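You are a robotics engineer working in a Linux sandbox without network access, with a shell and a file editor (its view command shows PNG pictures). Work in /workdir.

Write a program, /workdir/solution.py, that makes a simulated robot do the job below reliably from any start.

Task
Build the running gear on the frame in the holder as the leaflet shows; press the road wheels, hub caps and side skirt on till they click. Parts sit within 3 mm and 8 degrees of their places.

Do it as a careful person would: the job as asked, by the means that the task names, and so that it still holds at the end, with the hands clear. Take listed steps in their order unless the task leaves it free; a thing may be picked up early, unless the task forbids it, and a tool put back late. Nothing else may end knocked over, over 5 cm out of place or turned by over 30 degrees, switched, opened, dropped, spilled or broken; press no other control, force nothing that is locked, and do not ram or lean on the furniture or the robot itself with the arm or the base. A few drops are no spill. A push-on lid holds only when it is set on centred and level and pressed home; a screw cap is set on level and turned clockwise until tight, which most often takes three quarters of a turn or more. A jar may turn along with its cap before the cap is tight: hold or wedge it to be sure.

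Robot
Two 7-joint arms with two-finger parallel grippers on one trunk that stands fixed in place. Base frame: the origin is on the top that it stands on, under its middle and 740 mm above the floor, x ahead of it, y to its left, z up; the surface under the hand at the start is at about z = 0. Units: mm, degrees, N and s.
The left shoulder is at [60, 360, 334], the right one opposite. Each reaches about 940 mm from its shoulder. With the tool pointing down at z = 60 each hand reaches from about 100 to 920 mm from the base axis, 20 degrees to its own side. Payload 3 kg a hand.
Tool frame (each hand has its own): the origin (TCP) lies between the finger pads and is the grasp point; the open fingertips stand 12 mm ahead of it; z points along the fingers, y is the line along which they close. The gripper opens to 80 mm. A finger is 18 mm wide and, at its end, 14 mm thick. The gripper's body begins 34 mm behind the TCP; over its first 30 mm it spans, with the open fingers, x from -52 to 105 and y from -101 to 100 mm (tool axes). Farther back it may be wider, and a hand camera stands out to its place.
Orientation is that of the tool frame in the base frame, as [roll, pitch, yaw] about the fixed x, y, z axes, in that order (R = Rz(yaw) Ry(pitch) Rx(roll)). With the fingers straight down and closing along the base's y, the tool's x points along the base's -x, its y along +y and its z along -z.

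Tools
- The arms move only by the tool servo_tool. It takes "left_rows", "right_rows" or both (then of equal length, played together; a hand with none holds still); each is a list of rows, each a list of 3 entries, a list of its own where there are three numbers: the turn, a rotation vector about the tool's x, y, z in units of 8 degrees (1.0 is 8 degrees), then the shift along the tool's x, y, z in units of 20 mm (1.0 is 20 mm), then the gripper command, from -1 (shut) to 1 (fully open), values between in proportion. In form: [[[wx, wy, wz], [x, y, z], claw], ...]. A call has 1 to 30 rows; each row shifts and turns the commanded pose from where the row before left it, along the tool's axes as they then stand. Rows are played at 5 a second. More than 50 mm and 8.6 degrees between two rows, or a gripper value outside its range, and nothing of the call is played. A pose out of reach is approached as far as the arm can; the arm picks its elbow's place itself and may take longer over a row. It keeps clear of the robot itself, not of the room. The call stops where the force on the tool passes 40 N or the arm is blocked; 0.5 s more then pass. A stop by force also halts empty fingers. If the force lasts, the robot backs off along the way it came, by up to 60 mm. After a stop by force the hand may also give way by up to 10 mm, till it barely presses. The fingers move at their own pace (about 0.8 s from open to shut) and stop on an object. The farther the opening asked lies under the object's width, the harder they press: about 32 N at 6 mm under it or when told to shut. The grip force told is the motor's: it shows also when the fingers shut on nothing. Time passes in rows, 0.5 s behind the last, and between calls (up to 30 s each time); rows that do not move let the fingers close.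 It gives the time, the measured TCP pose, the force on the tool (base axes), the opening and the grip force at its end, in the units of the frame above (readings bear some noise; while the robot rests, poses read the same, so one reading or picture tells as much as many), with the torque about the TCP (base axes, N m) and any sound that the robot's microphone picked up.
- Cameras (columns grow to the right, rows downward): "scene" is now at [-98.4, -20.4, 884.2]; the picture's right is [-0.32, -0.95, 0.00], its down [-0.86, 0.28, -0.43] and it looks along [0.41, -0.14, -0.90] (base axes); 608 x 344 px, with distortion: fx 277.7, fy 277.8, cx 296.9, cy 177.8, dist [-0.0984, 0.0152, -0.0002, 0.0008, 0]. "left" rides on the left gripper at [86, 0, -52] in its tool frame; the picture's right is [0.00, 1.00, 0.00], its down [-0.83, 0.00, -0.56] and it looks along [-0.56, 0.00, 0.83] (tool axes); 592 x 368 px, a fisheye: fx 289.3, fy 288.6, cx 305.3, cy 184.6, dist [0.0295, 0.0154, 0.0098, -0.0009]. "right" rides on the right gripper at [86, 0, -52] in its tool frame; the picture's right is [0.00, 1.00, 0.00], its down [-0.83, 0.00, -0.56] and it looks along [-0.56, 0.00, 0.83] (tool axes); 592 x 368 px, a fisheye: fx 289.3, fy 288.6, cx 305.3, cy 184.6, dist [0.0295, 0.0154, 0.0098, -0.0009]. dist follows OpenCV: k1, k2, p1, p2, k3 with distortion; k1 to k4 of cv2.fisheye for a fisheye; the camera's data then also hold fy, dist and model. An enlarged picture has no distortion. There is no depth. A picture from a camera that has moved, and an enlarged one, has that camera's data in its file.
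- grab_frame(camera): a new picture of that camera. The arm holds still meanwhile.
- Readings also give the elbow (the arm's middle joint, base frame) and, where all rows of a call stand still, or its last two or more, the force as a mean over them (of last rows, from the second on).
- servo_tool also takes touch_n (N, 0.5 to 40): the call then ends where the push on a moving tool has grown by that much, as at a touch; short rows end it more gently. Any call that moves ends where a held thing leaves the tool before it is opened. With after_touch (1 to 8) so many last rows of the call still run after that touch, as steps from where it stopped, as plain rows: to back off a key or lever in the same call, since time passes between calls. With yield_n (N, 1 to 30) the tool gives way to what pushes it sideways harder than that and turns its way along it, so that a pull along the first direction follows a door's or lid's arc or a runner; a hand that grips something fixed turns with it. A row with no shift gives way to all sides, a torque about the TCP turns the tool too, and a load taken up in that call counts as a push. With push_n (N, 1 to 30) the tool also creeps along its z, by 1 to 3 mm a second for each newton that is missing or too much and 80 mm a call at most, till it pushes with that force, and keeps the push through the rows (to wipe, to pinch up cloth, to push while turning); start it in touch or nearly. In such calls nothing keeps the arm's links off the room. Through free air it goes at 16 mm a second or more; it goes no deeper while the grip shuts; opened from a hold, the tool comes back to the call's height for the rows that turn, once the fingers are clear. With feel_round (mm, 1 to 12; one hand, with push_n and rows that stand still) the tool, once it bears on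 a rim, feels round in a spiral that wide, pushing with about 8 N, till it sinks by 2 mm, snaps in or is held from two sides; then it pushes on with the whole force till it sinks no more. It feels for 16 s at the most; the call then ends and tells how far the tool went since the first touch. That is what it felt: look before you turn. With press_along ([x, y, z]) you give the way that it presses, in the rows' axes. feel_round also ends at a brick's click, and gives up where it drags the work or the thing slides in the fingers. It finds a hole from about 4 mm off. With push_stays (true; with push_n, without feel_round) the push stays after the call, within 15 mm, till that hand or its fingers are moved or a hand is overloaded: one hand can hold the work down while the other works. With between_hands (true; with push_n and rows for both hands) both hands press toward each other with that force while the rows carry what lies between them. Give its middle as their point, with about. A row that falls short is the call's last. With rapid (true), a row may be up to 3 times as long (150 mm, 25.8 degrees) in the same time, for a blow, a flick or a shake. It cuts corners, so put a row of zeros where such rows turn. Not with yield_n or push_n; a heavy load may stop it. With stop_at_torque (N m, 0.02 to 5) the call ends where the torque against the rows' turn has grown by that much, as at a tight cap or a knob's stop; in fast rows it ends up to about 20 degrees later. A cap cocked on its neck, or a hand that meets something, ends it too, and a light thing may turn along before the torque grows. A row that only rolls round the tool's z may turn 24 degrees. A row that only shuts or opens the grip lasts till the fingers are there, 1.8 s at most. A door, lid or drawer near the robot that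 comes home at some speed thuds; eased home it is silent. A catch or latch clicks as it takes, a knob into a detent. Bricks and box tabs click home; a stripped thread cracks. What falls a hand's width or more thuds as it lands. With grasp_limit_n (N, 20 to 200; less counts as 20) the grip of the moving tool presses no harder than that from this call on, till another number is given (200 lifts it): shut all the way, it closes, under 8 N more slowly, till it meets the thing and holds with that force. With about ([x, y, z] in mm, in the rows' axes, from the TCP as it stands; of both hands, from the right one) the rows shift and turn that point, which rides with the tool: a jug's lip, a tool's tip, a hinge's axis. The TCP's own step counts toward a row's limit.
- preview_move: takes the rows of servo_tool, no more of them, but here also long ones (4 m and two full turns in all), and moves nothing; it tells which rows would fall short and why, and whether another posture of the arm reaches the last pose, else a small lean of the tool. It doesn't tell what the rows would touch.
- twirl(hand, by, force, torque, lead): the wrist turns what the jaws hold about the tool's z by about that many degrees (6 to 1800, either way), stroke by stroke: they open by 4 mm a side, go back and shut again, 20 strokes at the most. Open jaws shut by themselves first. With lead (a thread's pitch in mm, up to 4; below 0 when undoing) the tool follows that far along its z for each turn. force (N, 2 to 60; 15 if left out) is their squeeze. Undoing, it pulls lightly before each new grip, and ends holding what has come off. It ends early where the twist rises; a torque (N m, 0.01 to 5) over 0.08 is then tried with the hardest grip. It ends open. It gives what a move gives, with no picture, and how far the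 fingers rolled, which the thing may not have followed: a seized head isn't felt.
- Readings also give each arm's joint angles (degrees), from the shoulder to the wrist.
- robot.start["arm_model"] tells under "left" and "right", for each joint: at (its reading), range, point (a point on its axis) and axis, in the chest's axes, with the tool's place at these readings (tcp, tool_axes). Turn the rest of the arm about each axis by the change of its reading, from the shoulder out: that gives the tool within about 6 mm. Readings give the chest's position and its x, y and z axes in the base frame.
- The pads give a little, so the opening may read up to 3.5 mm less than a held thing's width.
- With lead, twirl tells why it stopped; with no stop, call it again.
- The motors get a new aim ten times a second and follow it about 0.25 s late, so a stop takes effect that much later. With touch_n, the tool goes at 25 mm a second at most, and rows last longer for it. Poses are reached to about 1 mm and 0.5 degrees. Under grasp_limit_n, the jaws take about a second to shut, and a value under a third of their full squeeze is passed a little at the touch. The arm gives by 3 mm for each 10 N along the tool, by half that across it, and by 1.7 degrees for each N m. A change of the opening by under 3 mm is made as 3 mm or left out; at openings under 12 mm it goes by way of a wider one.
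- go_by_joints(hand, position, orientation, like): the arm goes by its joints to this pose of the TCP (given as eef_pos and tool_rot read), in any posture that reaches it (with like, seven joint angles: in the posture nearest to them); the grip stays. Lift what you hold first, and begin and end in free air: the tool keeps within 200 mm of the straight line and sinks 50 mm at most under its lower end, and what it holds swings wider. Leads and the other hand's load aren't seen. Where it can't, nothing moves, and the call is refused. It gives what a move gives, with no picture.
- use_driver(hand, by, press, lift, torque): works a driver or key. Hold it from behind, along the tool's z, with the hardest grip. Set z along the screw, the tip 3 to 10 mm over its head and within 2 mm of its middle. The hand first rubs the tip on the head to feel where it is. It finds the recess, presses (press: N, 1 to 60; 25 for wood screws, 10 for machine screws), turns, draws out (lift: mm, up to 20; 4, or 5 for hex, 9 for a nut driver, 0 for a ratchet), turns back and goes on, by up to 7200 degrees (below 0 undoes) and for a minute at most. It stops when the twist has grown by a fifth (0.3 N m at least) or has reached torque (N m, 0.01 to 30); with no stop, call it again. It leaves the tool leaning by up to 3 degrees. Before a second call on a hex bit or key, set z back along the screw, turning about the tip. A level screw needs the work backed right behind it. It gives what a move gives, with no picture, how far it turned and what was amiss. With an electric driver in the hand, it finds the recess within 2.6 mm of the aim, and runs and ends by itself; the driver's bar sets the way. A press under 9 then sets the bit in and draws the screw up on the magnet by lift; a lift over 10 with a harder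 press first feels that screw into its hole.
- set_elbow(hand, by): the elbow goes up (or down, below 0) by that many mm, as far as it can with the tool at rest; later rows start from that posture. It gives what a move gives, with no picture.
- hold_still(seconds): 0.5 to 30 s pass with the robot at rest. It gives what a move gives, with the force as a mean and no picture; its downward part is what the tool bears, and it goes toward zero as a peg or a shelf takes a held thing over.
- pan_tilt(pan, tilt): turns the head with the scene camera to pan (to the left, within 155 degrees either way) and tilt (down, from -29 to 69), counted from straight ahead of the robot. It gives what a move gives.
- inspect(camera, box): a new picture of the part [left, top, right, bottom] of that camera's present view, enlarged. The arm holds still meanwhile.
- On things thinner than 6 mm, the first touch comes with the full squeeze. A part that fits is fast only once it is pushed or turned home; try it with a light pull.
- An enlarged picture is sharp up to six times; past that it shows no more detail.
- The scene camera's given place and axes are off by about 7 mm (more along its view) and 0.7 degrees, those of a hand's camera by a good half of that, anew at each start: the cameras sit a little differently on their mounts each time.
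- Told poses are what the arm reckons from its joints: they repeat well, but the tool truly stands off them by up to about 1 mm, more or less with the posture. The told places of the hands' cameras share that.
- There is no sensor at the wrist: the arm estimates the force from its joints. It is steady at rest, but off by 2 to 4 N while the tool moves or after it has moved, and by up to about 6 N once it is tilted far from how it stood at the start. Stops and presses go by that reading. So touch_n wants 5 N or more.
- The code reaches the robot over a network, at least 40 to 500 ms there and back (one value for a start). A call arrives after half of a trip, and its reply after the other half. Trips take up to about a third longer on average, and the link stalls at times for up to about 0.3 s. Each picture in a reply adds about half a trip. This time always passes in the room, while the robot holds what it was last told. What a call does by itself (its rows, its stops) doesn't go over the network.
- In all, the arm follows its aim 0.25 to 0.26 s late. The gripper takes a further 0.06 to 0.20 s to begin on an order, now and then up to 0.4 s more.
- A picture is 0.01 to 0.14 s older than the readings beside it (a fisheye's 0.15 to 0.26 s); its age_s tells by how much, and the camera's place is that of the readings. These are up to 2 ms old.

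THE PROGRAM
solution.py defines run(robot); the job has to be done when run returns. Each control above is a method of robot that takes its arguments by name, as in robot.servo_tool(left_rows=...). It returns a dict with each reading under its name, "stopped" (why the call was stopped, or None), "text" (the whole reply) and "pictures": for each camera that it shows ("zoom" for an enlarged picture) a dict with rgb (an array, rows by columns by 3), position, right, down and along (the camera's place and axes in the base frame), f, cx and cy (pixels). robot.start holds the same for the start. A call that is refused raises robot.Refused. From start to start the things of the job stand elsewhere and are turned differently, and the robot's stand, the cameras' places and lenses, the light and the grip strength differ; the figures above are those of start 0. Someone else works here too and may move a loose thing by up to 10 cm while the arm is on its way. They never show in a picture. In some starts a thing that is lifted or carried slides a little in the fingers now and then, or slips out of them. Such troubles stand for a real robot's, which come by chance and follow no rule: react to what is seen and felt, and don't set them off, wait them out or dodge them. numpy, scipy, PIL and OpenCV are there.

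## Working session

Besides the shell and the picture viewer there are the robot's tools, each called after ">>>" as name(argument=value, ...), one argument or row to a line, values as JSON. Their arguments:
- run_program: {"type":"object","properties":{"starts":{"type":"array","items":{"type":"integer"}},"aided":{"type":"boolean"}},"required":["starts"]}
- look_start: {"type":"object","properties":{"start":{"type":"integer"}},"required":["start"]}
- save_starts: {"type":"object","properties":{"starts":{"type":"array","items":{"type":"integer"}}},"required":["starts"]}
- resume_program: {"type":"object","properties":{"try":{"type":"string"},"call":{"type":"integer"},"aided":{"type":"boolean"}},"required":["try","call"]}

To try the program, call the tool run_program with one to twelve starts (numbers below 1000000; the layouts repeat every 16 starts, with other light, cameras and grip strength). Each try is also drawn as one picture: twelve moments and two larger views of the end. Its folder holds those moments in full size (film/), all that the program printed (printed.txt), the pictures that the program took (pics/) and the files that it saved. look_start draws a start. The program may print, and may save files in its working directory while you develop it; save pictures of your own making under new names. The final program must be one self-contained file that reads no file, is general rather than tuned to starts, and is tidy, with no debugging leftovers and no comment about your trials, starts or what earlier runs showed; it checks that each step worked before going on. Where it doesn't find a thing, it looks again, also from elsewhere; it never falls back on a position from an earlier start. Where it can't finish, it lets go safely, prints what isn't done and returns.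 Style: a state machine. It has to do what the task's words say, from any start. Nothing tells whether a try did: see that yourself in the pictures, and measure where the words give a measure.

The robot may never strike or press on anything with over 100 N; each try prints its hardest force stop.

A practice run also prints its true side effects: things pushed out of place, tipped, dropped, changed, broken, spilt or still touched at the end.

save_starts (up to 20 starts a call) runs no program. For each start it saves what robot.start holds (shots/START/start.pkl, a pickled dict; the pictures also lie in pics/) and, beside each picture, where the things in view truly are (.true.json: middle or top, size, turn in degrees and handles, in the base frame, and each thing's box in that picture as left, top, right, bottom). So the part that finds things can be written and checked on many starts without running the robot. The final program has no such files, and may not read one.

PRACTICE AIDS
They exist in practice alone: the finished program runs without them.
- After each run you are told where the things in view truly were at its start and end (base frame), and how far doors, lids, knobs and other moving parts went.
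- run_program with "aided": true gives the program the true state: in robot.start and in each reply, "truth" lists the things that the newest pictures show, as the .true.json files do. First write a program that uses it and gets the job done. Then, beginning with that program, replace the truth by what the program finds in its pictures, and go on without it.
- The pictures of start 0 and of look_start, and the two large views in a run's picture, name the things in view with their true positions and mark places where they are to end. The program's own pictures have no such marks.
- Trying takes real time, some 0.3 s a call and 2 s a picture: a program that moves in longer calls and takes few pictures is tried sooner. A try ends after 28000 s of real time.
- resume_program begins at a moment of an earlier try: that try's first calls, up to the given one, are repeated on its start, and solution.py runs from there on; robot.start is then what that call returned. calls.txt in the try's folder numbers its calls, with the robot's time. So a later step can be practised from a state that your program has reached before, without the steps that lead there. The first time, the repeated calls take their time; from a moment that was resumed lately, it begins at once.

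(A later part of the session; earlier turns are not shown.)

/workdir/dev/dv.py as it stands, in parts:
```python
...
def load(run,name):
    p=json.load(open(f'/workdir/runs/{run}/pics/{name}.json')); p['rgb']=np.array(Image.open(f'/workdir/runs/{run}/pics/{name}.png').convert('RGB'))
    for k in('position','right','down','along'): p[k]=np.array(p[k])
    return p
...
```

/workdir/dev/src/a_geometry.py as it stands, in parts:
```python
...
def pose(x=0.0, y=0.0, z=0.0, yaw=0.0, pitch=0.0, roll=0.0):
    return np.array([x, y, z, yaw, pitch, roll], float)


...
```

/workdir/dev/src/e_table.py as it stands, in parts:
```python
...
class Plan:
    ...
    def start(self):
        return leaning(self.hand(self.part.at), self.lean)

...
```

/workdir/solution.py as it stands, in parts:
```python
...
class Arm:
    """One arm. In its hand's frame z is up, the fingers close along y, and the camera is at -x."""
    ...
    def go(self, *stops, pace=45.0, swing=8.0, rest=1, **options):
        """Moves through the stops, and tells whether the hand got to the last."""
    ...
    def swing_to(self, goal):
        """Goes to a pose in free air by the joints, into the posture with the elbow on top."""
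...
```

>>> run_program(
  starts=[36,35,38,39,33,34,40,42],
)

```text
start 36: the program ran to its end; ended at 558 s after 305 calls; force stops 0; side effects: none; picture: runs/019_start36/film.png
truly, at the start (base frame, mm): smooth idler middle [317.0, 344.0, 14.0], turned -70.0 degrees; toothed sprocket middle [482.0, -399.0, 14.0], turned -96.0 degrees; moulded track middle [199.0, -12.0, 10.0], turned 113.0 degrees; big road wheel middle [230.0, 235.0, 14.0], turned -70.0 degrees; big road wheel middle [305.0, 263.0, 14.0], turned -70.0 degrees; big road wheel middle [380.0, 291.0, 14.0], turned -70.0 degrees; big road wheel middle [370.0, -316.0, 14.0], turned -96.0 degrees; big road wheel middle [450.0, -324.0, 14.0], turned -96.0 degrees; big road wheel middle [529.0, -332.0, 14.0], turned -96.0 degrees; hub cap middle [403.0, -391.0, 11.0], turned -96.0 degrees; side skirt middle [497.0, 62.0, 6.0], turned -95.0 degrees; leaflet middle [648.0, -10.0, 133.0], turned -90.0 degrees; blue kitting tray middle [292.0, 297.0, 7.0], turned -70.0 degrees; track side frame middle [380.0, -10.0, 25.0], turned -90.0 degrees
truly, at the end (base frame, mm): smooth idler middle [317.0, 344.0, 14.0], turned -70.0 degrees; toothed sprocket middle [482.0, -399.0, 14.0], turned -96.0 degrees; moulded track middle [199.0, -12.0, 10.0], turned 113.0 degrees; big road wheel middle [369.0, -70.0, 23.0], turned -70.0 degrees; big road wheel middle [323.0, -9.0, 15.0], turned -80.0 degrees; big road wheel middle [369.0, 10.0, 23.0], turned -90.0 degrees; big road wheel middle [369.0, 50.0, 23.0], turned -97.0 degrees; big road wheel middle [369.0, 90.0, 23.0], turned -80.0 degrees; big road wheel middle [369.0, -30.0, 23.0], turned -84.0 degrees; hub cap middle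 [242.0, 316.0, 11.0], turned -70.0 degrees; hub cap middle [403.0, -391.0, 11.0], turned -96.0 degrees; side skirt middle [497.0, 62.0, 6.0], turned -95.0 degrees; blue kitting tray middle [446.0, -360.0, 7.0], turned -96.0 degrees
Not done: road wheel 6, sprocket, idler, front hub cap, rear hub cap, track, side skirt

start 35: the program ran to its end; ended at 568 s after 355 calls; force stops 2, the hardest at 40 N; side effects: none; picture: runs/019_start35/film.png
truly, at the start (base frame, mm): smooth idler middle [466.0, 369.0, 14.0], turned -82.0 degrees; toothed sprocket middle [420.0, -396.0, 14.0], turned -86.0 degrees; moulded track middle [130.0, -7.0, 9.0], turned -81.0 degrees; big road wheel middle [357.0, 282.0, 14.0], turned -82.0 degrees; big road wheel middle [436.0, 293.0, 14.0], turned -82.0 degrees; big road wheel middle [515.0, 303.0, 14.0], turned -82.0 degrees; big road wheel middle [296.0, -332.0, 14.0], turned -86.0 degrees; big road wheel middle [375.0, -327.0, 14.0], turned -86.0 degrees; big road wheel middle [455.0, -322.0, 14.0], turned -86.0 degrees; hub cap middle [387.0, 359.0, 11.0], turned -82.0 degrees; hub cap middle [340.0, -401.0, 11.0], turned -86.0 degrees; side skirt middle [284.0, 13.0, 6.0], turned -84.0 degrees; leaflet middle [644.0, -17.0, 133.0], turned -89.0 degrees; blue kitting tray middle [431.0, 328.0, 7.0], turned -82.0 degrees; track side frame middle [380.0, -10.0, 25.0], turned -90.0 degrees
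truly, at the end (base frame, mm): smooth idler middle [381.0, 128.0, 23.0], turned -82.0 degrees; toothed sprocket middle [381.0, -149.0, 23.0], turned -93.0 degrees; moulded track middle [374.0, -11.0, 23.0], turned -90.0 degrees; big road wheel middle [369.0, 9.0, 23.0], turned -82.0 degrees; big road wheel middle [369.0, 49.0, 23.0], turned -81.0 degrees; big road wheel middle [369.0, 89.0, 23.0], turned -62.0 degrees; big road wheel middle [369.0, -111.0, 23.0], turned -102.0 degrees; big road wheel middle [369.0, -31.0, 23.0], turned -86.0 degrees; big road wheel middle [369.0, -71.0, 23.0], turned -86.0 degrees; hub cap middle [381.0, 128.0, 37.0], turned -77.0 degrees; hub cap middle [381.0, -150.0, 37.0], turned -86.0 degrees; side skirt middle [400.0, -11.0, 38.0], turned -90.0 degrees; blue kitting tray middle [378.0, -363.0, 7.0], turned -86.0 degrees
Not done: track

start 38: the program ran to its end; ended at 624 s after 378 calls; force stops 2, the hardest at 40 N; side effects: none; picture: runs/019_start38/film.png
truly, at the start (base frame, mm): smooth idler middle [454.0, 385.0, 14.0], turned -74.0 degrees; toothed sprocket middle [372.0, -367.0, 14.0], turned -91.0 degrees; moulded track middle [202.0, 4.0, 10.0], turned 90.0 degrees; big road wheel middle [358.0, 283.0, 14.0], turned -74.0 degrees; big road wheel middle [435.0, 305.0, 14.0], turned -74.0 degrees; big road wheel middle [512.0, 326.0, 14.0], turned -74.0 degrees; big road wheel middle [253.0, -293.0, 14.0], turned -91.0 degrees; big road wheel middle [333.0, -294.0, 14.0], turned -91.0 degrees; big road wheel middle [413.0, -296.0, 14.0], turned -91.0 degrees; hub cap middle [377.0, 363.0, 11.0], turned -74.0 degrees; hub cap middle [292.0, -366.0, 11.0], turned -91.0 degrees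; side skirt middle [510.0, -26.0, 6.0], turned -92.0 degrees; leaflet middle [648.0, -10.0, 133.0], turned -90.0 degrees; blue kitting tray middle [426.0, 339.0, 7.0], turned -74.0 degrees; track side frame middle [380.0, -10.0, 25.0], turned -90.0 degrees
truly, at the end (base frame, mm): smooth idler middle [382.0, 129.0, 23.0], turned -75.0 degrees; toothed sprocket middle [382.0, -148.0, 23.0], turned -96.0 degrees; moulded track middle [375.0, -9.0, 23.0], turned -90.0 degrees; big road wheel middle [369.0, 50.0, 23.0], turned -75.0 degrees; big road wheel middle [369.0, 90.0, 23.0], turned -58.0 degrees; big road wheel middle [369.0, -70.0, 23.0], turned -75.0 degrees; big road wheel middle [369.0, -110.0, 23.0], turned -77.0 degrees; big road wheel middle [369.0, 10.0, 23.0], turned -91.0 degrees; big road wheel middle [369.0, -30.0, 23.0], turned -91.0 degrees; hub cap middle [381.0, 129.0, 37.0], turned -74.0 degrees; hub cap middle [381.0, -149.0, 37.0], turned -91.0 degrees; side skirt middle [400.0, -10.0, 38.0], turned -90.0 degrees; blue kitting tray middle [426.0, 339.0, 7.0], turned -74.0 degrees
Not done: track

start 39: the program ran to its end; ended at 640 s after 378 calls; force stops 4, the hardest at 40 N; side effects: none; picture: runs/019_start39/film.png
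truly, at the start (base frame, mm): smooth idler middle [537.0, 396.0, 14.0], turned -99.0 degrees; toothed sprocket middle [336.0, -332.0, 14.0], turned -98.0 degrees; moulded track middle [238.0, -9.0, 11.0], turned 104.0 degrees; big road wheel middle [408.0, 344.0, 14.0], turned -99.0 degrees; big road wheel middle [487.0, 331.0, 14.0], turned -99.0 degrees; big road wheel middle [566.0, 319.0, 14.0], turned -99.0 degrees; big road wheel middle [226.0, -245.0, 14.0], turned -98.0 degrees; big road wheel middle [305.0, -255.0, 14.0], turned -98.0 degrees; big road wheel middle [385.0, -266.0, 14.0], turned -98.0 degrees; hub cap middle [458.0, 409.0, 11.0], turned -99.0 degrees; hub cap middle [256.0, -321.0, 11.0], turned -98.0 degrees; side skirt middle [484.0, 39.0, 6.0], turned -83.0 degrees; leaflet middle [639.0, -16.0, 133.0], turned -90.0 degrees; track side frame middle [380.0, 40.0, 25.0], turned -90.0 degrees; blue kitting tray middle [492.0, 367.0, 7.0], turned -99.0 degrees
truly, at the end (base frame, mm): smooth idler middle [381.0, 178.0, 23.0], turned -101.0 degrees; toothed sprocket middle [382.0, -99.0, 23.0], turned -96.0 degrees; moulded track middle [375.0, 38.0, 23.0], turned -90.0 degrees; big road wheel middle [369.0, 139.0, 23.0], turned -84.0 degrees; big road wheel middle [369.0, 19.0, 23.0], turned -103.0 degrees; big road wheel middle [369.0, -21.0, 23.0], turned -103.0 degrees; big road wheel middle [369.0, -61.0, 23.0], turned -98.0 degrees; big road wheel middle [369.0, 59.0, 23.0], turned -99.0 degrees; big road wheel middle [369.0, 99.0, 23.0], turned -99.0 degrees; hub cap middle [382.0, 178.0, 37.0], turned -104.0 degrees; hub cap middle [381.0, -100.0, 37.0], turned -71.0 degrees; side skirt middle [400.0, 39.0, 38.0], turned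 -90.0 degrees
Not done: track

start 33: the program ran to its end; ended at 624 s after 391 calls; force stops 2, the hardest at 40 N; side effects: none; picture: runs/019_start33/film.png
truly, at the start (base frame, mm): smooth idler middle [423.0, 333.0, 14.0], turned -87.0 degrees; toothed sprocket middle [463.0, -362.0, 14.0], turned -85.0 degrees; moulded track middle [184.0, 42.0, 9.0], turned 93.0 degrees; big road wheel middle [308.0, 254.0, 14.0], turned -87.0 degrees; big road wheel middle [388.0, 259.0, 14.0], turned -87.0 degrees; big road wheel middle [468.0, 264.0, 14.0], turned -87.0 degrees; big road wheel middle [338.0, -301.0, 14.0], turned -85.0 degrees; big road wheel middle [417.0, -294.0, 14.0], turned -85.0 degrees; big road wheel middle [497.0, -287.0, 14.0], turned -85.0 degrees; hub cap middle [343.0, 328.0, 11.0], turned -87.0 degrees; hub cap middle [384.0, -369.0, 11.0], turned -85.0 degrees; side skirt middle [501.0, 15.0, 6.0], turned 98.0 degrees; leaflet middle [650.0, 10.0, 133.0], turned -91.0 degrees; blue kitting tray middle [385.0, 295.0, 7.0], turned -87.0 degrees; track side frame middle [380.0, -10.0, 25.0], turned -90.0 degrees
truly, at the end (base frame, mm): smooth idler middle [382.0, 128.0, 23.0], turned -86.0 degrees; toothed sprocket middle [381.0, -149.0, 23.0], turned -96.0 degrees; moulded track middle [375.0, -11.0, 23.0], turned -90.0 degrees; big road wheel middle [370.0, 9.0, 23.0], turned -87.0 degrees; big road wheel middle [370.0, 49.0, 23.0], turned -86.0 degrees; big road wheel middle [370.0, 89.0, 23.0], turned -70.0 degrees; big road wheel middle [369.0, -31.0, 23.0], turned -85.0 degrees; big road wheel middle [369.0, -71.0, 23.0], turned -85.0 degrees; big road wheel middle [369.0, -111.0, 23.0],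 turned -100.0 degrees; hub cap middle [382.0, 128.0, 37.0], turned -85.0 degrees; hub cap middle [381.0, -150.0, 37.0], turned -84.0 degrees; side skirt middle [400.0, -11.0, 38.0], turned -90.0 degrees; blue kitting tray middle [420.0, -330.0, 7.0], turned -85.0 degrees
Not done: track

start 34: the program ran to its end; ended at 325 s after 188 calls; force stops 0; side effects: gear wheel is still touched; picture: runs/019_start34/film.png
truly, at the start (base frame, mm): smooth idler middle [398.0, 272.0, 14.0], turned -112.0 degrees; toothed sprocket middle [515.0, -436.0, 14.0], turned -87.0 degrees; moulded track middle [132.0, -104.0, 9.0], turned -97.0 degrees; big road wheel middle [259.0, 250.0, 14.0], turned -112.0 degrees; big road wheel middle [334.0, 220.0, 14.0], turned -112.0 degrees; big road wheel middle [408.0, 191.0, 14.0], turned -112.0 degrees; big road wheel middle [391.0, -370.0, 14.0], turned -87.0 degrees; big road wheel middle [471.0, -366.0, 14.0], turned -87.0 degrees; big road wheel middle [551.0, -362.0, 14.0], turned -87.0 degrees; hub cap middle [323.0, 302.0, 11.0], turned -112.0 degrees; hub cap middle [435.0, -440.0, 11.0], turned -87.0 degrees; side skirt middle [465.0, -63.0, 6.0], turned -82.0 degrees; leaflet middle [648.0, -59.0, 133.0], turned -92.0 degrees; blue kitting tray middle [347.0, 254.0, 7.0], turned -112.0 degrees; track side frame middle [380.0, -60.0, 25.0], turned -90.0 degrees
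truly, at the end (base frame, mm): smooth idler middle [398.0, 272.0, 14.0], turned -112.0 degrees; toothed sprocket middle [515.0, -436.0, 14.0], turned -87.0 degrees; moulded track middle [132.0, -104.0, 9.0], turned -97.0 degrees; big road wheel middle [259.0, 250.0, 14.0], turned -112.0 degrees; big road wheel middle [369.0, -40.0, 23.0], turned -102.0 degrees; big road wheel middle [369.0, 0.0, 23.0], turned -111.0 degrees; big road wheel middle [369.0, 40.0, 23.0], turned -71.0 degrees; big road wheel middle [369.0, -80.0, 23.0], turned -87.0 degrees; big road wheel middle [400.0, -381.0, 443.0], turned -81.0 degrees; hub cap middle [435.0, -440.0, 11.0], turned -87.0 degrees; side skirt middle [465.0, -63.0, 6.0], turned -82.0 degrees
The robot refused a move: it found no way there; nothing moved
Not done: road wheel 5, road wheel 6, sprocket, idler, front hub cap, rear hub cap, track, side skirt

start 40: the program ran to its end; ended at 460 s after 237 calls; force stops 4, the hardest at 40 N; side effects: none; picture: runs/019_start40/film.png
truly, at the start (base frame, mm): smooth idler middle [339.0, 373.0, 14.0], turned -83.0 degrees; toothed sprocket middle [324.0, -377.0, 14.0], turned -101.0 degrees; moulded track middle [233.0, 3.0, 11.0], turned -92.0 degrees; big road wheel middle [229.0, 287.0, 14.0], turned -83.0 degrees; big road wheel middle [309.0, 297.0, 14.0], turned -83.0 degrees; big road wheel middle [388.0, 307.0, 14.0], turned -83.0 degrees; big road wheel middle [221.0, -283.0, 14.0], turned -101.0 degrees; big road wheel middle [299.0, -298.0, 14.0], turned -101.0 degrees; big road wheel middle [378.0, -314.0, 14.0], turned -101.0 degrees; hub cap middle [260.0, 364.0, 11.0], turned -83.0 degrees; side skirt middle [478.0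, 73.0, 6.0], turned -94.0 degrees; leaflet middle [642.0, -15.0, 133.0], turned -92.0 degrees; track side frame middle [380.0, -10.0, 25.0], turned -90.0 degrees; blue kitting tray middle [304.0, 333.0, 7.0], turned -83.0 degrees; red tape gun middle [158.0, 704.0, 29.0], turned 10.0 degrees
truly, at the end (base frame, mm): smooth idler middle [340.0, 373.0, 14.0], turned -83.0 degrees; toothed sprocket middle [324.0, -377.0, 14.0], turned -101.0 degrees; moulded track middle [233.0, 3.0, 11.0], turned -92.0 degrees; big road wheel middle [229.0, 287.0, 14.0], turned -83.0 degrees; big road wheel middle [304.0, 357.0, 14.0], turned -76.0 degrees; big road wheel middle [393.0, 303.0, 14.0], turned -90.0 degrees; big road wheel middle [221.0, -283.0, 14.0], turned -101.0 degrees; big road wheel middle [299.0, -298.0, 14.0], turned -101.0 degrees; big road wheel middle [370.0, 10.0, 23.0], turned -103.0 degrees; hub cap middle [260.0, 364.0, 11.0], turned -83.0 degrees; hub cap middle [246.0, -361.0, 11.0], turned -101.0 degrees; side skirt middle [478.0, 73.0, 6.0], turned -94.0 degrees
Not done: road wheel 2, road wheel 1, road wheel 4, road wheel 5, road wheel 6, sprocket, idler, front hub cap, rear hub cap, track, side skirt

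start 42: the program ran to its end; ended at 472 s after 252 calls; force stops 0; side effects: none; picture: runs/019_start42/film.png
truly, at the start (base frame, mm): smooth idler middle [437.0, 356.0, 14.0], turned -100.0 degrees; toothed sprocket middle [315.0, -369.0, 14.0], turned -93.0 degrees; moulded track middle [120.0, 72.0, 9.0], turned 85.0 degrees; big road wheel middle [306.0, 307.0, 14.0], turned -100.0 degrees; big road wheel middle [385.0, 292.0, 14.0], turned -100.0 degrees; big road wheel middle [463.0, 277.0, 14.0], turned -100.0 degrees; big road wheel middle [199.0, -290.0, 14.0], turned -93.0 degrees; big road wheel middle [279.0, -295.0, 14.0], turned -93.0 degrees; big road wheel middle [359.0, -300.0, 14.0], turned -93.0 degrees; hub cap middle [359.0, 370.0, 11.0], turned -100.0 degrees; side skirt middle [427.0, -96.0, 6.0], turned 104.0 degrees; leaflet middle [597.0, -30.0, 133.0], turned -92.0 degrees; blue kitting tray middle [391.0, 327.0, 7.0], turned -100.0 degrees; track side frame middle [330.0, -10.0, 25.0], turned -90.0 degrees
truly, at the end (base frame, mm): smooth idler middle [437.0, 356.0, 14.0], turned -100.0 degrees; toothed sprocket middle [315.0, -369.0, 14.0], turned -93.0 degrees; moulded track middle [120.0, 72.0, 9.0], turned 85.0 degrees; big road wheel middle [306.0, 307.0, 14.0], turned -100.0 degrees; big road wheel middle [319.0, 50.0, 23.0], turned -103.0 degrees; big road wheel middle [319.0, 90.0, 23.0], turned -88.0 degrees; big road wheel middle [199.0, -290.0, 14.0], turned -93.0 degrees; big road wheel middle [319.0, -30.0, 23.0], turned -94.0 degrees; big road wheel middle [319.0, 10.0, 23.0], turned -93.0 degrees; hub cap middle [359.0, 370.0, 11.0], turned -100.0 degrees; hub cap middle [235.0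, -364.0, 11.0], turned -93.0 degrees; side skirt middle [427.0, -96.0, 6.0], turned 104.0 degrees; blue kitting tray middle [391.0, 327.0, 7.0], turned -100.0 degrees
Not done: road wheel 5, road wheel 6, sprocket, idler, front hub cap, rear hub cap, track, side skirt
```

```bash
cd /workdir; cat > dev/lg.sh <<'E'
#!/bin/sh
# lg.sh RUN FROM_TIME [N]: the log from that time on, without the routine lines
awk -v t=$2 '$1+0>=t && $2 ~ /^#/ {p=1} p' /workdir/runs/$1/log.txt | grep -v "touch_n': 7.0.*stop None" | awk '/^ *fit /{n++; if(n>1) next} !/^ *fit /{n=0} 1' | sed 's/  */ /g; s/the force on the tool//; s/the commanded pose.*//; s/stopped in //' | cut -c1-210 | head -${3:-60}
E
chmod +x dev/lg.sh; for s in 36 34 40 42; do echo "== $s"; grep -n -E "RECOVER|SET_DOWN|SEARCH|preview" runs/019_start$s/log.txt | head -4 | cut -c1-150; done
```

```text
== 36
2:  46.6 #7-25 calibrate -> SEARCH [(array([380.1, -10. ,   0. ,  -0.1,   0. ,   0. ]), array([ 1.6,  1.5,  7.9, -0.2, -0.3,  0. ])), (array([379. , -
10:  83.9 #39-42 carry -> RECOVER at [368.4  10.4  50.3 -89.9  -0.1  -0.1] gap 0.0 tw 0 part-seat [-0.8  0.3 20.7]
32: 129.5 #65-66 align -> SET_DOWN at [ 371.3   10.    52.  -106.5    0.     0. ] gap 30.6 tw 0 part-seat [ 2.1 -2.6 21.8]
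41: 151.8 #80-81 carry -> SET_DOWN at [ 365.5    9.8   50.9 -106.8    0.2    0. ] gap 30.3 tw 0 part-seat [-3.6 -0.2 21. ]
== 34
2:  43.2 #7-25 calibrate -> SEARCH [(array([380.5, -59.8,  -0. ,   0. ,   0. ,   0. ]), array([ 3.1,  2.1,  1.7,  0.2,  0. , -0.2])), (array([379. , -
86: 196.2 #135-135 recover -> SET_DOWN 
89: 208.2 #135-140 set_down -> SET_DOWN at [ 323.  -338.5  167.6   90.    -0.1    0.1] gap 31.1 tw 1 part-seat [ -45.  -217.8  137.7]
92: 219.4 #140-145 set_down -> SET_DOWN at [ 323.2 -338.2  167.7   89.9    0.     0.1] gap 31.1 tw 1 part-seat [ -44.8 -217.5  137.8]
== 40
2:  45.7 #7-25 calibrate -> SEARCH [(array([377.2,  -7.5,  -0. ,   4. ,   0. ,   0. ]), array([-3.6, -0.6, -8.6,  3.2, -2.3, -0.1])), (array([380.8, -
63: 207.7 #107-110 insert -> SET_DOWN at [361.1  53.8  50.9 -90.2  -0.4  -0.1] gap 30.4 tw 0 part-seat [ 2.6  2.6 22.8]
65: 213.9 #110-112 set_down -> SET_DOWN at [307.4 298.5  76.6 -90.   -0.5   0.2] gap 30.4 tw 1 part-seat [-51.  247.3  48.6]
67: 220.2 #112-114 set_down -> SET_DOWN at [307.4 298.5  73.1 -90.   -0.5   0.2] gap 30.4 tw 1 part-seat [-51.  247.3  45.1]
== 42
2:  48.1 #7-25 calibrate -> SEARCH [(array([330.1,  -9.9,   0. ,   0. ,   0. ,   0. ]), array([ 0.9, -1.4, -0.7,  0.3, -0.2, -0. ])), (array([330.7, -
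82:      preview left hand would fall short: row 9 (row 9: the arm would meet the robot's body; short by 10.0 mm and 0.0 degrees; another posture of t
87:      preview left hand would fall short: row 9 (row 9: the arm would meet the robot's body; short by 10.0 mm and 0.0 degrees; another posture of t
104:      preview left hand would fall short: row 9 (row 9: the arm would meet the robot's body; short by 10.0 mm and 0.0 degrees; another posture of 
```

```bash
cd /workdir; dev/lg.sh 019_start36 60 48; echo ...; dev/lg.sh 019_start36 400 40
```

```text
 67.2 #31-33 approach -> CHOOSE road[379.8 291.2 6. ] road[305.1 263.5 6. ] road[230.6 236. 6. ] idle[317.7 344.5 5.8] hub [242.8 316.7 5.8]
 67.2 #33-34 choose -> GRASP road wheel 3 SEAT left part [305.1 263.5 6. 0. ] start [305.1 263.5 20.5 -90. 0. 0. ] open 48 room 10.2 goal [ 368.6 10. 15. -360. ]
 75.4 #34-39 grasp -> CARRY at [305.3 263.6 20.6 -90.2 0.1 0. ] gap 30.6 tw 1 part-seat [-63.9 253.6 -9. ]
 83.9 #39-42 carry -> RECOVER at [368.4 10.4 50.3 -89.9 -0.1 -0.1] gap 0.0 tw 0 part-seat [-0.8 0.3 20.7]
 86.8 #42-45 recover -> CHOOSE road[358.1 -9.6 13.2]
 86.8 #45-46 choose -> APPROACH road wheel 3 SEAT left part [379.8 291.2 6. 0. ] start [379.8 291.2 20.5 -90. 0. 0. ] open 48 room 13.8 goal [ 368.6 10. 15. -360. ]
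 91.0 #46-48 approach -> CHOOSE road[380.3 291.1 6. ] idle[318.1 344.3 5.8]
 91.0 #48-49 choose -> GRASP road wheel 3 SEAT left part [380.3 291.1 6. 0. ] start [380.3 291.1 20.5 -90. 0. 0. ] open 48 room 13.3 goal [ 368.6 10. 15. -360. ]
 100.6 #49-55 grasp -> CARRY at [380.2 291.4 21. -89.9 0.2 -0. ] gap 30.6 tw 0 part-seat [ 11. 281.4 -9. ]
 103.7 #55-56 carry -> ALIGN at [ 368.4 10.5 51.5 -105.7 0.1 0.2] gap 30.6 tw 0 part-seat [-0.7 0.5 21.5]
 fit road wheel guess [ 0. 0. -15. -270. 0. 0.] -> [1.05, 0.61, -15.67, -270.0, -0.0, 0.0] sup 1.00 inview 1.00
 107.4 #56-60 align -> INSERT at [ 369. 11.2 45. -105.8 0. 0.1] gap 30.6 tw 0 part-seat [ 0.2 -0. 14.3]
 #61 {'touch_n': 9} pos [368.6 11.6 44. ] F [0.1 0.2 0.8] gap 30.6 heard None stop row 4 (left hand):  changed by as much as was asked; 
 #62 {'push_n': 10, 'feel_round': 3} pos [371.4 11. 42.4] F [-1.2 0.9 7.7] gap 30.6 heard None stop None
 127.8 #60-64 insert -> CARRY at [ 371.2 11.4 53.9 -106.5 0. 0. ] gap 30.6 tw 0 part-seat [ 2.3 0.2 23.2]
 129.5 #64-65 carry -> ALIGN at [ 371.3 10. 52. -106.5 0. 0. ] gap 30.6 tw 0 part-seat [ 2.4 -1.2 21.3]
 fit road wheel guess [ 1.1 0.6 -15.7 -270. 0. 0. ] -> [7.36, 0.29, -17.21, -270.0, -4.84, 0.0] sup 0.56 inview 1.00
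 129.5 #65-66 align -> SET_DOWN at [ 371.3 10. 52. -106.5 0. 0. ] gap 30.6 tw 0 part-seat [ 2.1 -2.6 21.8]
 #68 {'touch_n': 6} pos [385.9 290.7 21.2] F [-2.1 -0.4 2.4] gap 30.6 heard None stop row 6 (left hand):  changed by as much as was asked; 
 139.2 #66-72 set_down -> CHOOSE at [385.2 290.9 74.9 -90.6 11.2 -0. ] gap 40.5 tw 0
 139.2 #72-73 choose -> APPROACH road wheel 3 SEAT left part [380.3 291.1 6. 0. ] start [380.3 291.1 20.5 -90. 0. 0. ] open 48 room 13.3 goal [ 368.6 10. 15. -360. ]
 141.6 #73-75 approach -> CHOOSE road[386.6 292.1 6. ] idle[318.1 344.6 5.8]
 141.6 #75-76 choose -> GRASP road wheel 3 SEAT left part [386.6 292.1 6. 0. ] start [386.6 292.1 20.5 -90. 0. 0. ] open 48 room 8.4 goal [ 368.6 10. 15. -360. ]
 148.7 #76-80 grasp -> CARRY at [387.2 292.1 20.9 -90.7 0.1 0. ] gap 30.3 tw 0 part-seat [ 18. 282.1 -9. ]
 151.8 #80-81 carry -> SET_DOWN at [ 365.5 9.8 50.9 -106.8 0.2 0. ] gap 30.3 tw 0 part-seat [-3.6 -0.2 21. ]
 #83 {'touch_n': 6} pos [390.4 291.2 21. ] F [-0.8 0. -0.3] gap 30.3 heard None stop row 6 (left hand):  changed by as much as was asked; 
 162.6 #81-87 set_down -> CHOOSE at [389.7 292.1 74.8 -90.7 0. -0.2] gap 40.5 tw 0
 162.6 #87-88 choose -> APPROACH road wheel 3 SEAT left part [386.6 292.1 6. 0. ] start [386.6 292.1 20.5 -90. 0. 0. ] open 48 room 8.4 goal [ 368.6 10. 15. -360. ]
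 164.8 #88-90 approach -> CHOOSE road[390.7 292.2 6. ] idle[318.1 344.5 5.8]
 164.8 #90-91 choose -> GRASP road wheel 3 SEAT left part [390.7 292.2 6. 0. ] start [ 390.7 292.2 20.5 -105. 0. 0. ] open 48 room 7.7 goal [ 368.6 10. 15. -345. ]
 172.0 #91-95 grasp -> CARRY at [ 390.9 292.5 20.5 -105.6 0. -0.1] gap 31.2 tw 0 part-seat [ 21.7 282.5 -9. ]
 175.1 #95-96 carry -> ALIGN at [ 365.7 10.2 50.2 -106.7 -0.1 -0.2] gap 31.2 tw 0 part-seat [-3.5 0.2 20.7]
 fit road wheel guess [ 0. 0. -14.5 -255. 0. 0. ] -> [1.08, 0.56, -14.94, -255.0, 0.2, 0.0] sup 1.00 inview 1.00
 182.1 #96-103 align -> INSERT at [ 369.2 10.9 43.5 -106.7 -0.3 0.2] gap 31.2 tw 0 part-seat [ 0.3 -0.4 13.5]
 #104 {'touch_n': 9} pos [369.9 12.7 39.6] F [-1.3 -1.1 1.1] gap 31.2 heard None stop row 5 (left hand):  changed by as much as was asked; 
 #105 {'push_n': 10, 'feel_round': 3} pos [368.7 15.6 39. ] F [-0.8 -1.2 1.5] gap 31.2 heard None stop row 8 (left hand): it sank and bears again, or is held from two sides; 
 191.6 #103-106 insert -> CARRY at [ 367.9 15.9 52.8 -106.8 -0.1 0.9] gap 31.2 tw 0 part-seat [-0.8 4.6 22.9]
 193.2 #106-107 carry -> ALIGN at [ 368.4 9.9 51.3 -105.8 0. -0.1] gap 31.2 tw 0 part-seat [-0.5 -1.3 21.3]
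 fit road wheel guess [ 1.1 0.6 -14.9 -255. 0. 0. ] -> [7.43, 0.39, -15.77, -255.0, -3.76, 0.0] sup 0.28 inview 1.00
 194.8 #107-109 align -> INSERT at [ 366.4 7. 44.8 -105.8 1.6 0. ] gap 31.2 tw 0 part-seat [-0.2 0.2 13. ]
 #110 {'touch_n': 9} pos [366.2 6.8 43.4] F [ 0.2 -0.5 1. ] gap 31.2 heard None stop row 4 (left hand):  changed by as much as was asked; 
 #111 {'push_n': 10, 'feel_round': 3} pos [364.4 19.1 39.1] F [ 1. -0.4 5.5] gap 31.2 heard None stop None
 211.9 #109-113 insert -> SET_DOWN at [ 363.8 19. 54.7 -105.8 1.6 0. ] gap 31.2 tw 0 part-seat [-2.8 12.2 22.9]
 #115 {'touch_n': 6} pos [387.2 288.9 22.2] F [-1. -0.2 1.5] gap 31.2 heard None stop row 6 (left hand):  changed by as much as was asked; 
 221.3 #113-119 set_down -> CHOOSE at [ 387.5 289. 74.9 -104.8 1.6 -0.1] gap 40.2 tw 0
 221.3 #119-120 choose -> APPROACH road wheel 3 SEAT left part [390.7 292.2 6. 0. ] start [ 390.7 292.2 20.5 -105. 0. 0. ] open 48 room 7.7 goal [ 368.6 10. 15. -345. ]
 223.5 #120-122 approach -> CHOOSE road[387.9 290.6 6. ] idle[318.2 344.4 5.8]
 223.5 #122-123 choose -> GRASP road wheel 3 SEAT left part [387.9 290.6 6. 0. ] start [387.9 290.6 20.5 -90. 0. 0. ] open 48 room 8.6 goal [ 368.6 10. 15. -360. ]
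...
 473.0 #243-269 sweep -> SEARCH spro[ 481.3 -399.9 6. ] hub [ 401.7 -391.8 5.9]
 479.5 #269-274 search -> SWEEP spro[ 481.6 -400. 6. ] idle[316.7 344.1 6. ] hub [241.7 316.5 6. ] hub [ 401.9 -391.8 6. ] trac[198.3 -11.9 2. 203.8] side[496.5 62.1 2. -5.5]
 550.5 #274-300 sweep -> SEARCH spro[ 481.6 -400. 6. ] hub [ 402. -391.9 5.9]
 557.3 #300-305 search -> SWEEP spro[ 481.7 -399.9 6. ] idle[316.6 344.1 6. ] hub [241.5 316.5 6. ] hub [ 401.9 -391.9 6. ] trac[198.4 -11.8 2. 203.8] side[496.4 62.2 2. -5.5]
 557.3 #305-305 withdraw -> END at [ 400. -380.5 450. 90.2 0.1 0. ] gap 39.6 tw 0
```

```bash
cd /workdir; dev/lg.sh 019_start34 175 14; echo ...; head -3 runs/019_start40/log.txt | cut -c1-400; dev/lg.sh 019_start40 200 10; echo ...; dev/lg.sh 019_start42 180 22
```

```text
 175.0 #119-121 press -> RELEASE at [369.5 -81.7 30.5 90.2 -0.4 -0. ] gap 31.1 tw 0 part-seat [ 0.3 0.5 -0.1]
 178.8 #121-124 release -> CHECK at [368.9 -81.5 84.9 90.2 -0.4 -0. ] gap 40.0 tw 0
 fit road wheel guess [368. -80.7 15. 0. 0. 0. ] -> [368.36, -81.75, 16.83, 0.01, 0.0, 0.0] sup 1.00 inview 1.00
 178.8 #124-125 check -> CHOOSE at [368.9 -81.5 84.9 90.2 -0.4 -0. ] gap 40.0 tw 0
 178.8 #125-126 choose -> APPROACH road wheel 5 SEAT right part [ 549.3 -363.4 6.2 0. ] start [ 549.3 -363.4 20.7 90. 0. 0. ] open 48 room 14.7 goal [ 368.8 -120.3 15. 0. ]
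 185.8 #126-128 approach -> CHOOSE road[ 549.4 -364.1 6.2] spro[ 513.5 -437.1 6.1] hub [ 433.4 -441.1 5.8]
 185.8 #128-129 choose -> GRASP road wheel 5 SEAT right part [ 549.4 -364.1 6.2 0. ] start [ 549.4 -364.1 20.7 90. 0. 0. ] open 48 room 14.7 goal [ 368.8 -120.3 15. 0. ]
 193.8 #129-134 grasp -> CARRY at [ 549.4 -364.5 21.1 89.9 -0.2 -0.1] gap 31.1 tw 1 part-seat [ 181.5 -243.7 -8.8]
 196.2 #135-135 recover -> SET_DOWN 
 #139 {'touch_n': 6} pos [ 323. -338.5 167.6] F [ 0.1 -0.4 0.7] gap 31.1 heard None stop None
 #140 {'touch_n': 6} pos [ 323. -338.5 167.6] F [ 0.2 -0.3 0.5] gap 31.1 heard None stop None
 208.2 #135-140 set_down -> SET_DOWN at [ 323. -338.5 167.6 90. -0.1 0.1] gap 31.1 tw 1 part-seat [ -45. -217.8 137.7]
 #144 {'touch_n': 6} pos [ 323.2 -338.2 167.7] F [2. 0.1 0. ] gap 31.1 heard None stop None
 #145 {'touch_n': 6} pos [ 323.2 -338.2 167.7] F [2. 0.2 0.1] gap 31.1 heard None stop None
...
   9.7 #0-7 survey -> CALIBRATE 
  45.7 #7-25 calibrate -> SEARCH [(array([377.2,  -7.5,  -0. ,   4. ,   0. ,   0. ]), array([-3.6, -0.6, -8.6,  3.2, -2.3, -0.1])), (array([380.8, -10.3,  -0. ,  -0. ,   0. ,   0. ]), array([ 3.4,  2.3,  0.5, -0. , -0.2,  0.2]))] leaflet [573.5  -7.9   0.   -0.3   0.    0. ]
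  50.2 #25-30 search -> CHOOSE road[297.1 295.3   6. ] road[ 307.7 -300.4    6. ] road[ 387.  -313.7    6. ] road[ 228.4 -286.9    6. ] road[376. 307.   6.] road[218.5 283.5   6. ] spro[ 335.7 -378.7    6. ] idle[325.5 371.4   6. ] hub [246.9 359.9   6. ] hub [ 256.4 -365.6    6. ] trac[232.2  -1.1   2.   -0.1] side[474.   76.6   2.   -1.7]
 201.5 #100-107 align -> INSERT at [358.6 51.9 41.2 -90.2 -0.4 0. ] gap 30.4 tw 0 part-seat [ 0.1 0.7 13.2]
 #108 {'touch_n': 9} pos [358.8 51.5 39.2] F [ 0.3 0.8 -1.2] gap 30.4 heard None stop row 4 (left hand):  changed by as much as was asked; 
 #109 {'push_n': 10, 'feel_round': 3} pos [360.8 53.4 39.2] F [1.1 2.3 0.6] gap 30.4 heard None stop row 8 (left hand):  passed its limit at 40 N (the readings are from after the 
 207.7 #107-110 insert -> SET_DOWN at [361.1 53.8 50.9 -90.2 -0.4 -0.1] gap 30.4 tw 0 part-seat [ 2.6 2.6 22.8]
 #112 {'touch_n': 6} pos [307.4 298.5 76.6] F [ 0.5 2.4 -0.9] gap 30.4 heard None stop None
 213.9 #110-112 set_down -> SET_DOWN at [307.4 298.5 76.6 -90. -0.5 0.2] gap 30.4 tw 1 part-seat [-51. 247.3 48.6]
 #114 {'touch_n': 6} pos [307.4 298.5 73.1] F [-1. 2.3 -0.8] gap 30.4 heard None stop None
 220.2 #112-114 set_down -> SET_DOWN at [307.4 298.5 73.1 -90. -0.5 0.2] gap 30.4 tw 1 part-seat [-51. 247.3 45.1]
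 #116 {'touch_n': 6} pos [307.2 299. 74.3] F [-0.1 1.1 0.7] gap 30.4 heard None stop None
 222.7 #114-116 set_down -> SET_DOWN at [307.2 299. 74.3 -90. -0.5 0.2] gap 30.4 tw 1 part-seat [-51.2 247.8 46.3]
...
 183.7 #115-118 release -> CHECK at [319.2 -28.6 84. -90.4 -0.3 0. ] gap 40.1 tw 0
 fit road wheel guess [319.1 -29.9 15. 0. 0. 0. ] -> [318.97, -29.53, 15.57, 0.02, 0.0, 0.0] sup 1.00 inview 1.00
 183.7 #118-119 check -> CHOOSE at [319.2 -28.6 84. -90.4 -0.3 0. ] gap 40.1 tw 0
 187.9 #119-122 choose -> APPROACH road wheel 5 SEAT right part [306.3 307.1 6. 0. ] start [306.3 307.1 20.5 90. 0. 0. ] open 48 room 12.5 goal [319.4 -70.3 15. 0. ]
 193.6 #122-124 approach -> CHOOSE road[306.9 305.3 6. ] idle[437.4 354.1 5.8]
 preview left hand would fall short: row 9 (row 9: the arm would meet the robot's body; short by 10.0 mm and 0.0 degrees; another posture of the arm reaches the last pose)
 199.6 #124-128 choose -> APPROACH road wheel 5 SEAT left part [306.9 305.3 6. 0. ] start [ 306.9 305.3 20.5 -105. 0. 0. ] open 48 room 14.5 goal [ 319.4 -70.3 15. -345. ]
 204.2 #128-130 approach -> CHOOSE road[306.1 307. 6.1] idle[436.9 355.8 5.9] hub [358.5 370.1 5.9]
 211.1 #130-133 choose -> APPROACH road wheel 5 SEAT right part [306.1 307. 6.1 0. ] start [306.1 307. 20.6 90. 0. 0. ] open 48 room 12.4 goal [319.4 -70.3 15. 0. ]
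 216.4 #133-135 approach -> CHOOSE road[306.9 305.3 6. ] idle[437.4 354.2 5.8]
 preview left hand would fall short: row 9 (row 9: the arm would meet the robot's body; short by 10.0 mm and 0.0 degrees; another posture of the arm reaches the last pose)
 222.5 #135-139 choose -> APPROACH road wheel 5 SEAT left part [306.9 305.3 6. 0. ] start [ 306.9 305.3 20.5 -105. 0. 0. ] open 48 room 14.5 goal [ 319.4 -70.3 15. -345. ]
 226.9 #139-141 approach -> CHOOSE road[306.1 307. 6.1] idle[436.9 355.8 5.9] hub [358.5 370.2 5.9]
 234.1 #141-144 choose -> APPROACH road wheel 5 SEAT right part [306.1 307. 6.1 0. ] start [306.1 307. 20.6 90. 0. 0. ] open 48 room 12.4 goal [319.4 -70.3 15. 0. ]
 239.4 #144-146 approach -> CHOOSE road[306.9 305.4 6.1] idle[437.6 354.4 5.8]
 245.5 #146-149 choose -> APPROACH road wheel 5 SEAT left part [306.9 305.4 6.1 0. ] start [306.9 305.4 20.6 -90. 0. 0. ] open 48 room 13.4 goal [ 319.4 -70.3 15. -360. ]
 249.7 #149-151 approach -> CHOOSE road[306.1 307. 6.1] idle[436.9 355.9 5.9] hub [358.5 370.2 6. ]
 256.7 #151-154 choose -> APPROACH road wheel 5 SEAT right part [306.1 307. 6.1 0. ] start [306.1 307. 20.6 90. 0. 0. ] open 48 room 12.3 goal [319.4 -70.3 15. 0. ]
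 262.0 #154-156 approach -> CHOOSE road[307. 305.3 6.1] idle[437.6 354.3 5.8]
 268.1 #156-159 choose -> APPROACH road wheel 5 SEAT left part [307. 305.3 6.1 0. ] start [307. 305.3 20.6 -90. 0. 0. ] open 48 room 13.5 goal [ 319.4 -70.3 15. -360. ]
 272.3 #159-161 approach -> CHOOSE road[306.2 307.1 6.1] idle[437. 355.8 5.9] hub [358.6 370.2 5.9]
 279.3 #161-164 choose -> APPROACH road wheel 5 SEAT right part [306.2 307.1 6.1 0. ] start [306.2 307.1 20.6 90. 0. 0. ] open 48 room 12.4 goal [319.4 -70.3 15. 0. ]
```

```bash
cd /workdir; cat > dev/e20.py <<'E'


def run(robot):
    np.set_printoptions(suppress=True, precision=0, linewidth=200)
    L, R = Arm(robot, 'left'), Arm(robot, 'right')
    last = {}
    rd = Arm.read
    def read(self, reply): last[self.name] = reply; rd(self, reply)
    Arm.read = read
    def show(tag, a):
        r = last[a.name]; print(f"{r['time']:.1f} {tag} {a.at[:4]} q {np.array(r[a.name + '_joint angles'])} elbow {np.array(r[a.name + '_elbow'])} {str(r['stopped'])[:60] if r['stopped'] else ''}")
    def sw(tag, a, g):
        try: a.swing_to(g); show(tag, a)
        except robot.Refused as e: print(tag, 'refused', e)
    sw('park', L, pose(400, 380, 450, -90)); sw('park', R, pose(400, -380, 450, 90))
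    sw('hub', R, pose(360, -60, 170, 90)); print(last['right']['text'][-400:])
    seat = pose(369, -80, 75, 90)
    for x, y in ((549, -364), (450, -330), (380, -330), (320, -350), (290, -260), (230, -170)):
        sw('seat', R, seat)
        R.go(pose(x, y, 75, 90)); show(' to', R)
        r = robot.set_elbow(hand='right', by=100); R.read(r); show(' elbow', R)
        sw(' inplace', R, pose(x, y, 75, 90))
        R.go(seat); show(' back', R)
    sw('seat', R, seat)
    sw('leaflet', R, pose(600, -60, 120, 90))
    sw('seat', R, seat)
    sw('table', R, pose(300, -100, 5, 90))
    sw('seat', R, seat)
E
cat dev/mk.sh; cat dev/src/[a-d]_*.py dev/e20.py > solution.py
```

```text
cd /workdir; cat dev/src/[a-f]_*.py "$@" > solution.py; python3 -m pyflakes solution.py 2>/dev/null; python3 -c "import ast;ast.parse(open('solution.py').read())"
```

>>> run_program(
  starts=[34],
)

```text
start 34: the program ran to its end; ended at 76 s after 38 calls; force stops 2, the hardest at 40 N; side effects: none; picture: runs/020_start34/film.png
truly, at the start (base frame, mm): smooth idler middle [398.0, 272.0, 14.0], turned -112.0 degrees; toothed sprocket middle [515.0, -436.0, 14.0], turned -87.0 degrees; moulded track middle [132.0, -104.0, 9.0], turned -97.0 degrees; big road wheel middle [259.0, 250.0, 14.0], turned -112.0 degrees; big road wheel middle [334.0, 220.0, 14.0], turned -112.0 degrees; big road wheel middle [408.0, 191.0, 14.0], turned -112.0 degrees; big road wheel middle [391.0, -370.0, 14.0], turned -87.0 degrees; big road wheel middle [471.0, -366.0, 14.0], turned -87.0 degrees; big road wheel middle [551.0, -362.0, 14.0], turned -87.0 degrees; hub cap middle [323.0, 302.0, 11.0], turned -112.0 degrees; hub cap middle [435.0, -440.0, 11.0], turned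 -87.0 degrees; side skirt middle [465.0, -63.0, 6.0], turned -82.0 degrees; leaflet middle [648.0, -59.0, 133.0], turned -92.0 degrees; blue kitting tray middle [347.0, 254.0, 7.0], turned -112.0 degrees; track side frame middle [380.0, -60.0, 25.0], turned -90.0 degrees
truly, at the end (base frame, mm): smooth idler middle [398.0, 272.0, 14.0], turned -112.0 degrees; toothed sprocket middle [515.0, -436.0, 14.0], turned -87.0 degrees; moulded track middle [132.0, -104.0, 9.0], turned -97.0 degrees; big road wheel middle [259.0, 250.0, 14.0], turned -112.0 degrees; big road wheel middle [334.0, 220.0, 14.0], turned -112.0 degrees; big road wheel middle [408.0, 191.0, 14.0], turned -112.0 degrees; big road wheel middle [391.0, -370.0, 14.0], turned -87.0 degrees; big road wheel middle [471.0, -366.0, 14.0], turned -87.0 degrees; big road wheel middle [551.0, -362.0, 14.0], turned -87.0 degrees; hub cap middle [323.0, 302.0, 11.0], turned -112.0 degrees; side skirt middle [465.0, -63.0, 6.0], turned -82.0 degrees; track side frame middle [380.0, -60.0, 25.0], turned -90.0 degrees; leaflet middle [654.0, -62.0, 133.0], turned -90.0 degrees; blue kitting tray middle [347.0, 254.0, 7.0], turned -112.0 degrees; blue kitting tray middle [473.0, -402.0, 7.0], turned -87.0 degrees
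ow [ 143. -240.  626.] 
32.4  to [ 380. -330.   75.   90.] q [ 44.   2. -37. 169.   6.   9. -88.] elbow [ 149. -343.  648.] 
33.3  elbow [ 380. -330.   75.   90.] q [ 44.   2. -37. 169.   6.   9. -88.] elbow [ 149. -343.  648.] 
35.2  inplace [ 380. -330.   75.   90.] q [ 22.   2. -16. 169.   1.   9. -85.] elbow [ 150. -348.  648.] 
37.2  back [369. -80.  75.  90.] q [ 42.  11.  -0. 152.  -0.  16. -47.] elbow [ 166. -264.  628.] 
38.7 seat [369. -80.  75.  90.] q [ 66.  12. -21. 152.  15.  17. -58.] elbow [ 144. -241.  626.] 
42.5  to [ 319. -350.   74.   90.] q [ 115.   36.  -86.  172.   83.   36. -141.] elbow [  53. -153.  587.] 
43.8  elbow [ 320. -350.   75.   90.] q [ 116.   18.  -92.  174.   69.   19. -134.] elbow [  93. -240.  636.] 
 inplace refused it found no way there; nothing moved
46.0  back [369. -80.  75.  90.] q [118.  35. -66. 147.  64.  35. -92.] elbow [  27. -142.  575.] 
48.5 seat [369. -80.  75.  90.] q [ 68.  12. -22. 152.  16.  17. -60.] elbow [ 143. -240.  626.] 
51.9  to [ 290. -260.   75.   90.] q [ 139.   35.  -87.  173.   84.   36. -119.] elbow [ -27. -176.  589.] 
52.9  elbow [ 290. -260.   75.   90.] q [ 139.   29.  -89.  174.   80.   30. -118.] elbow [  -4. -196.  609.] 
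 inplace refused it found no way there; nothing moved
54.8  back [369. -80.  75.  90.] q [122.  40. -69. 146.  69.  40. -95.] elbow [   5. -127.  556.] 
57.1 seat [369. -81.  75.  90.] q [ 68.  12. -22. 152.  16.  17. -59.] elbow [ 143. -240.  626.] 
61.2  to [ 230. -170.   75.   90.] q [-17. -22.  90. 174.  74.  23. -91.] elbow [ -28. -247.  628.] 
62.1  elbow [ 230. -170.   75.   90.] q [-17. -22.  90. 174.  74.  23. -90.] elbow [ -27. -247.  628.] 
62.9  inplace [ 230. -170.   75.   90.] q [-17. -22.  90. 174.  74.  23. -90.] elbow [ -27. -247.  628.] 
64.4  back [369. -80.  75.  90.] q [-62. -34. 115. 147.  64.  35. -92.] elbow [  30. -143.  576.] 
69.1 seat [369. -80.  75.  90.] q [ 68.  12. -22. 152.  16.  17. -59.] elbow [ 143. -240.  626.] 
70.9 leaflet [535. -47. 103.  91.] q [ 39.  24.  -6. 123.   4.  34. -60.] elbow [ 224. -236.  588.] stopped (right hand): the force on the tool passed its limit
72.5 seat [368. -80.  75.  90.] q [ 68.  12. -23. 152.  16.  17. -59.] elbow [ 142. -240.  626.] 
74.3 table [ 342. -101.   24.   90.] q [ 49.  19.  -8. 155. -23.   7. -26.] elbow [ 187. -232.  606.] stopped (right hand): the force on the tool passed its limit
76.0 seat [369. -80.  75.  90.] q [ 68.  12. -23. 152.  16.  17. -59.] elbow [ 143. -240.  626.]
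```

```bash
cd /workdir; head -20 runs/020_start34/printed.txt | cut -c1-250; python -c "
import pickle,numpy as np
s=pickle.load(open('shots/0/start.pkl','rb'));m=s['arm_model']['right']
for k,v in m.items(): print(k,v)"
```

```text
3.0 park [400. 380. 450. -90.] q [ -2. -40.  -1. 138.  -0.  82. -93.] elbow [-80. 355. 629.] 
6.7 park [ 400. -380.  450.   90.] q [ -3. -40.  -0. 138.  -0.  82. -93.] elbow [ -79. -354.  629.] 
8.8 hub [360. -60. 170.  90.] q [ 43.  -4.   2. 151.   0.  33. -45.] elbow [ 101. -318.  655.] 
60.0, -60.0, 170.3]
right_tool_rot: [180.0, -0.2, -89.9]
right_force: [2.6, -1.6, -0.3]
right_moment: [0.3, 0.28, -0.01]
right_finger_gap: 79.9
right_grasp_force: 0.0
right_joint angles: [43.1, -4.2, 1.9, 151.3, 0.1, 33.0, -45.1]
right_elbow: [101.2, -318.0, 655.1]
chest position: [-0.1, -0.1, 334.0]
chest axes: [[1.0, 0.0001, 0.0], [-0.0001, 1.0, 0.0], [0.0, 0.0, 1.0]]
head pan, tilt: [3.3, 65.8]
10.2 seat [369. -80.  75.  90.] q [ 68.  12. -22. 152.  16.  17. -60.] elbow [ 143. -239.  626.] 
12.6  to [ 549. -364.   75.   90.] q [  29.   22.  -26.  138.   23.   24. -107.] elbow [ 239. -302.  601.] 
14.0  elbow [ 549. -364.   75.   90.] q [  9.  19.  -9. 139.   7.  22. -95.] elbow [ 240. -343.  606.] 
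15.6  inplace [ 549. -364.   75.   90.] q [-22.  20.  19. 138. -17.  23. -78.] elbow [ 239. -404.  604.] 
18.0  back [369. -80.  75.  90.] q [ 10.  13.  28. 152. -20.  18. -33.] elbow [ 194. -297.  625.] 
20.4 seat [369. -80.  75.  90.] q [ 68.  12. -22. 152.  16.  17. -60.] elbow [ 143. -240.  626.] 
at [12.18, -4.99, 5.6, 129.25, 0.6, 55.7, 17.43]
range [[-164.0, 164.0], [-99.0, 99.0], [-164.0, 164.0], [6.0, 174.0], [-164.0, 164.0], [-33.0, 179.0], [-209.0, 119.0]]
point [[60.0, -360.0, 0.0], [60.0, -360.0, 0.0], [33.1, -365.8, 314.8], [111.4, -340.7, 322.0], [458.2, -230.9, 173.9], [458.2, -230.9, 173.9], [542.2, -204.6, 66.9]]
axis [[0.0, 0.0, 1.0], [-0.211, 0.9775, 0.0], [-0.0851, -0.0184, 0.9962], [-0.305, 0.9523, -0.0085], [0.7884, 0.2474, -0.5632], [-0.2993, 0.9541, 0.0002], [0.0003, 0.0003, -1.0]]
slides [False, False, False, False, False, False, False]
tcp [542.2, -204.6, -33.1]
tool_axes [[-1.0, 0.0002, -0.0003], [0.0002, 1.0, 0.0003], [0.0003, 0.0003, -1.0]]
```

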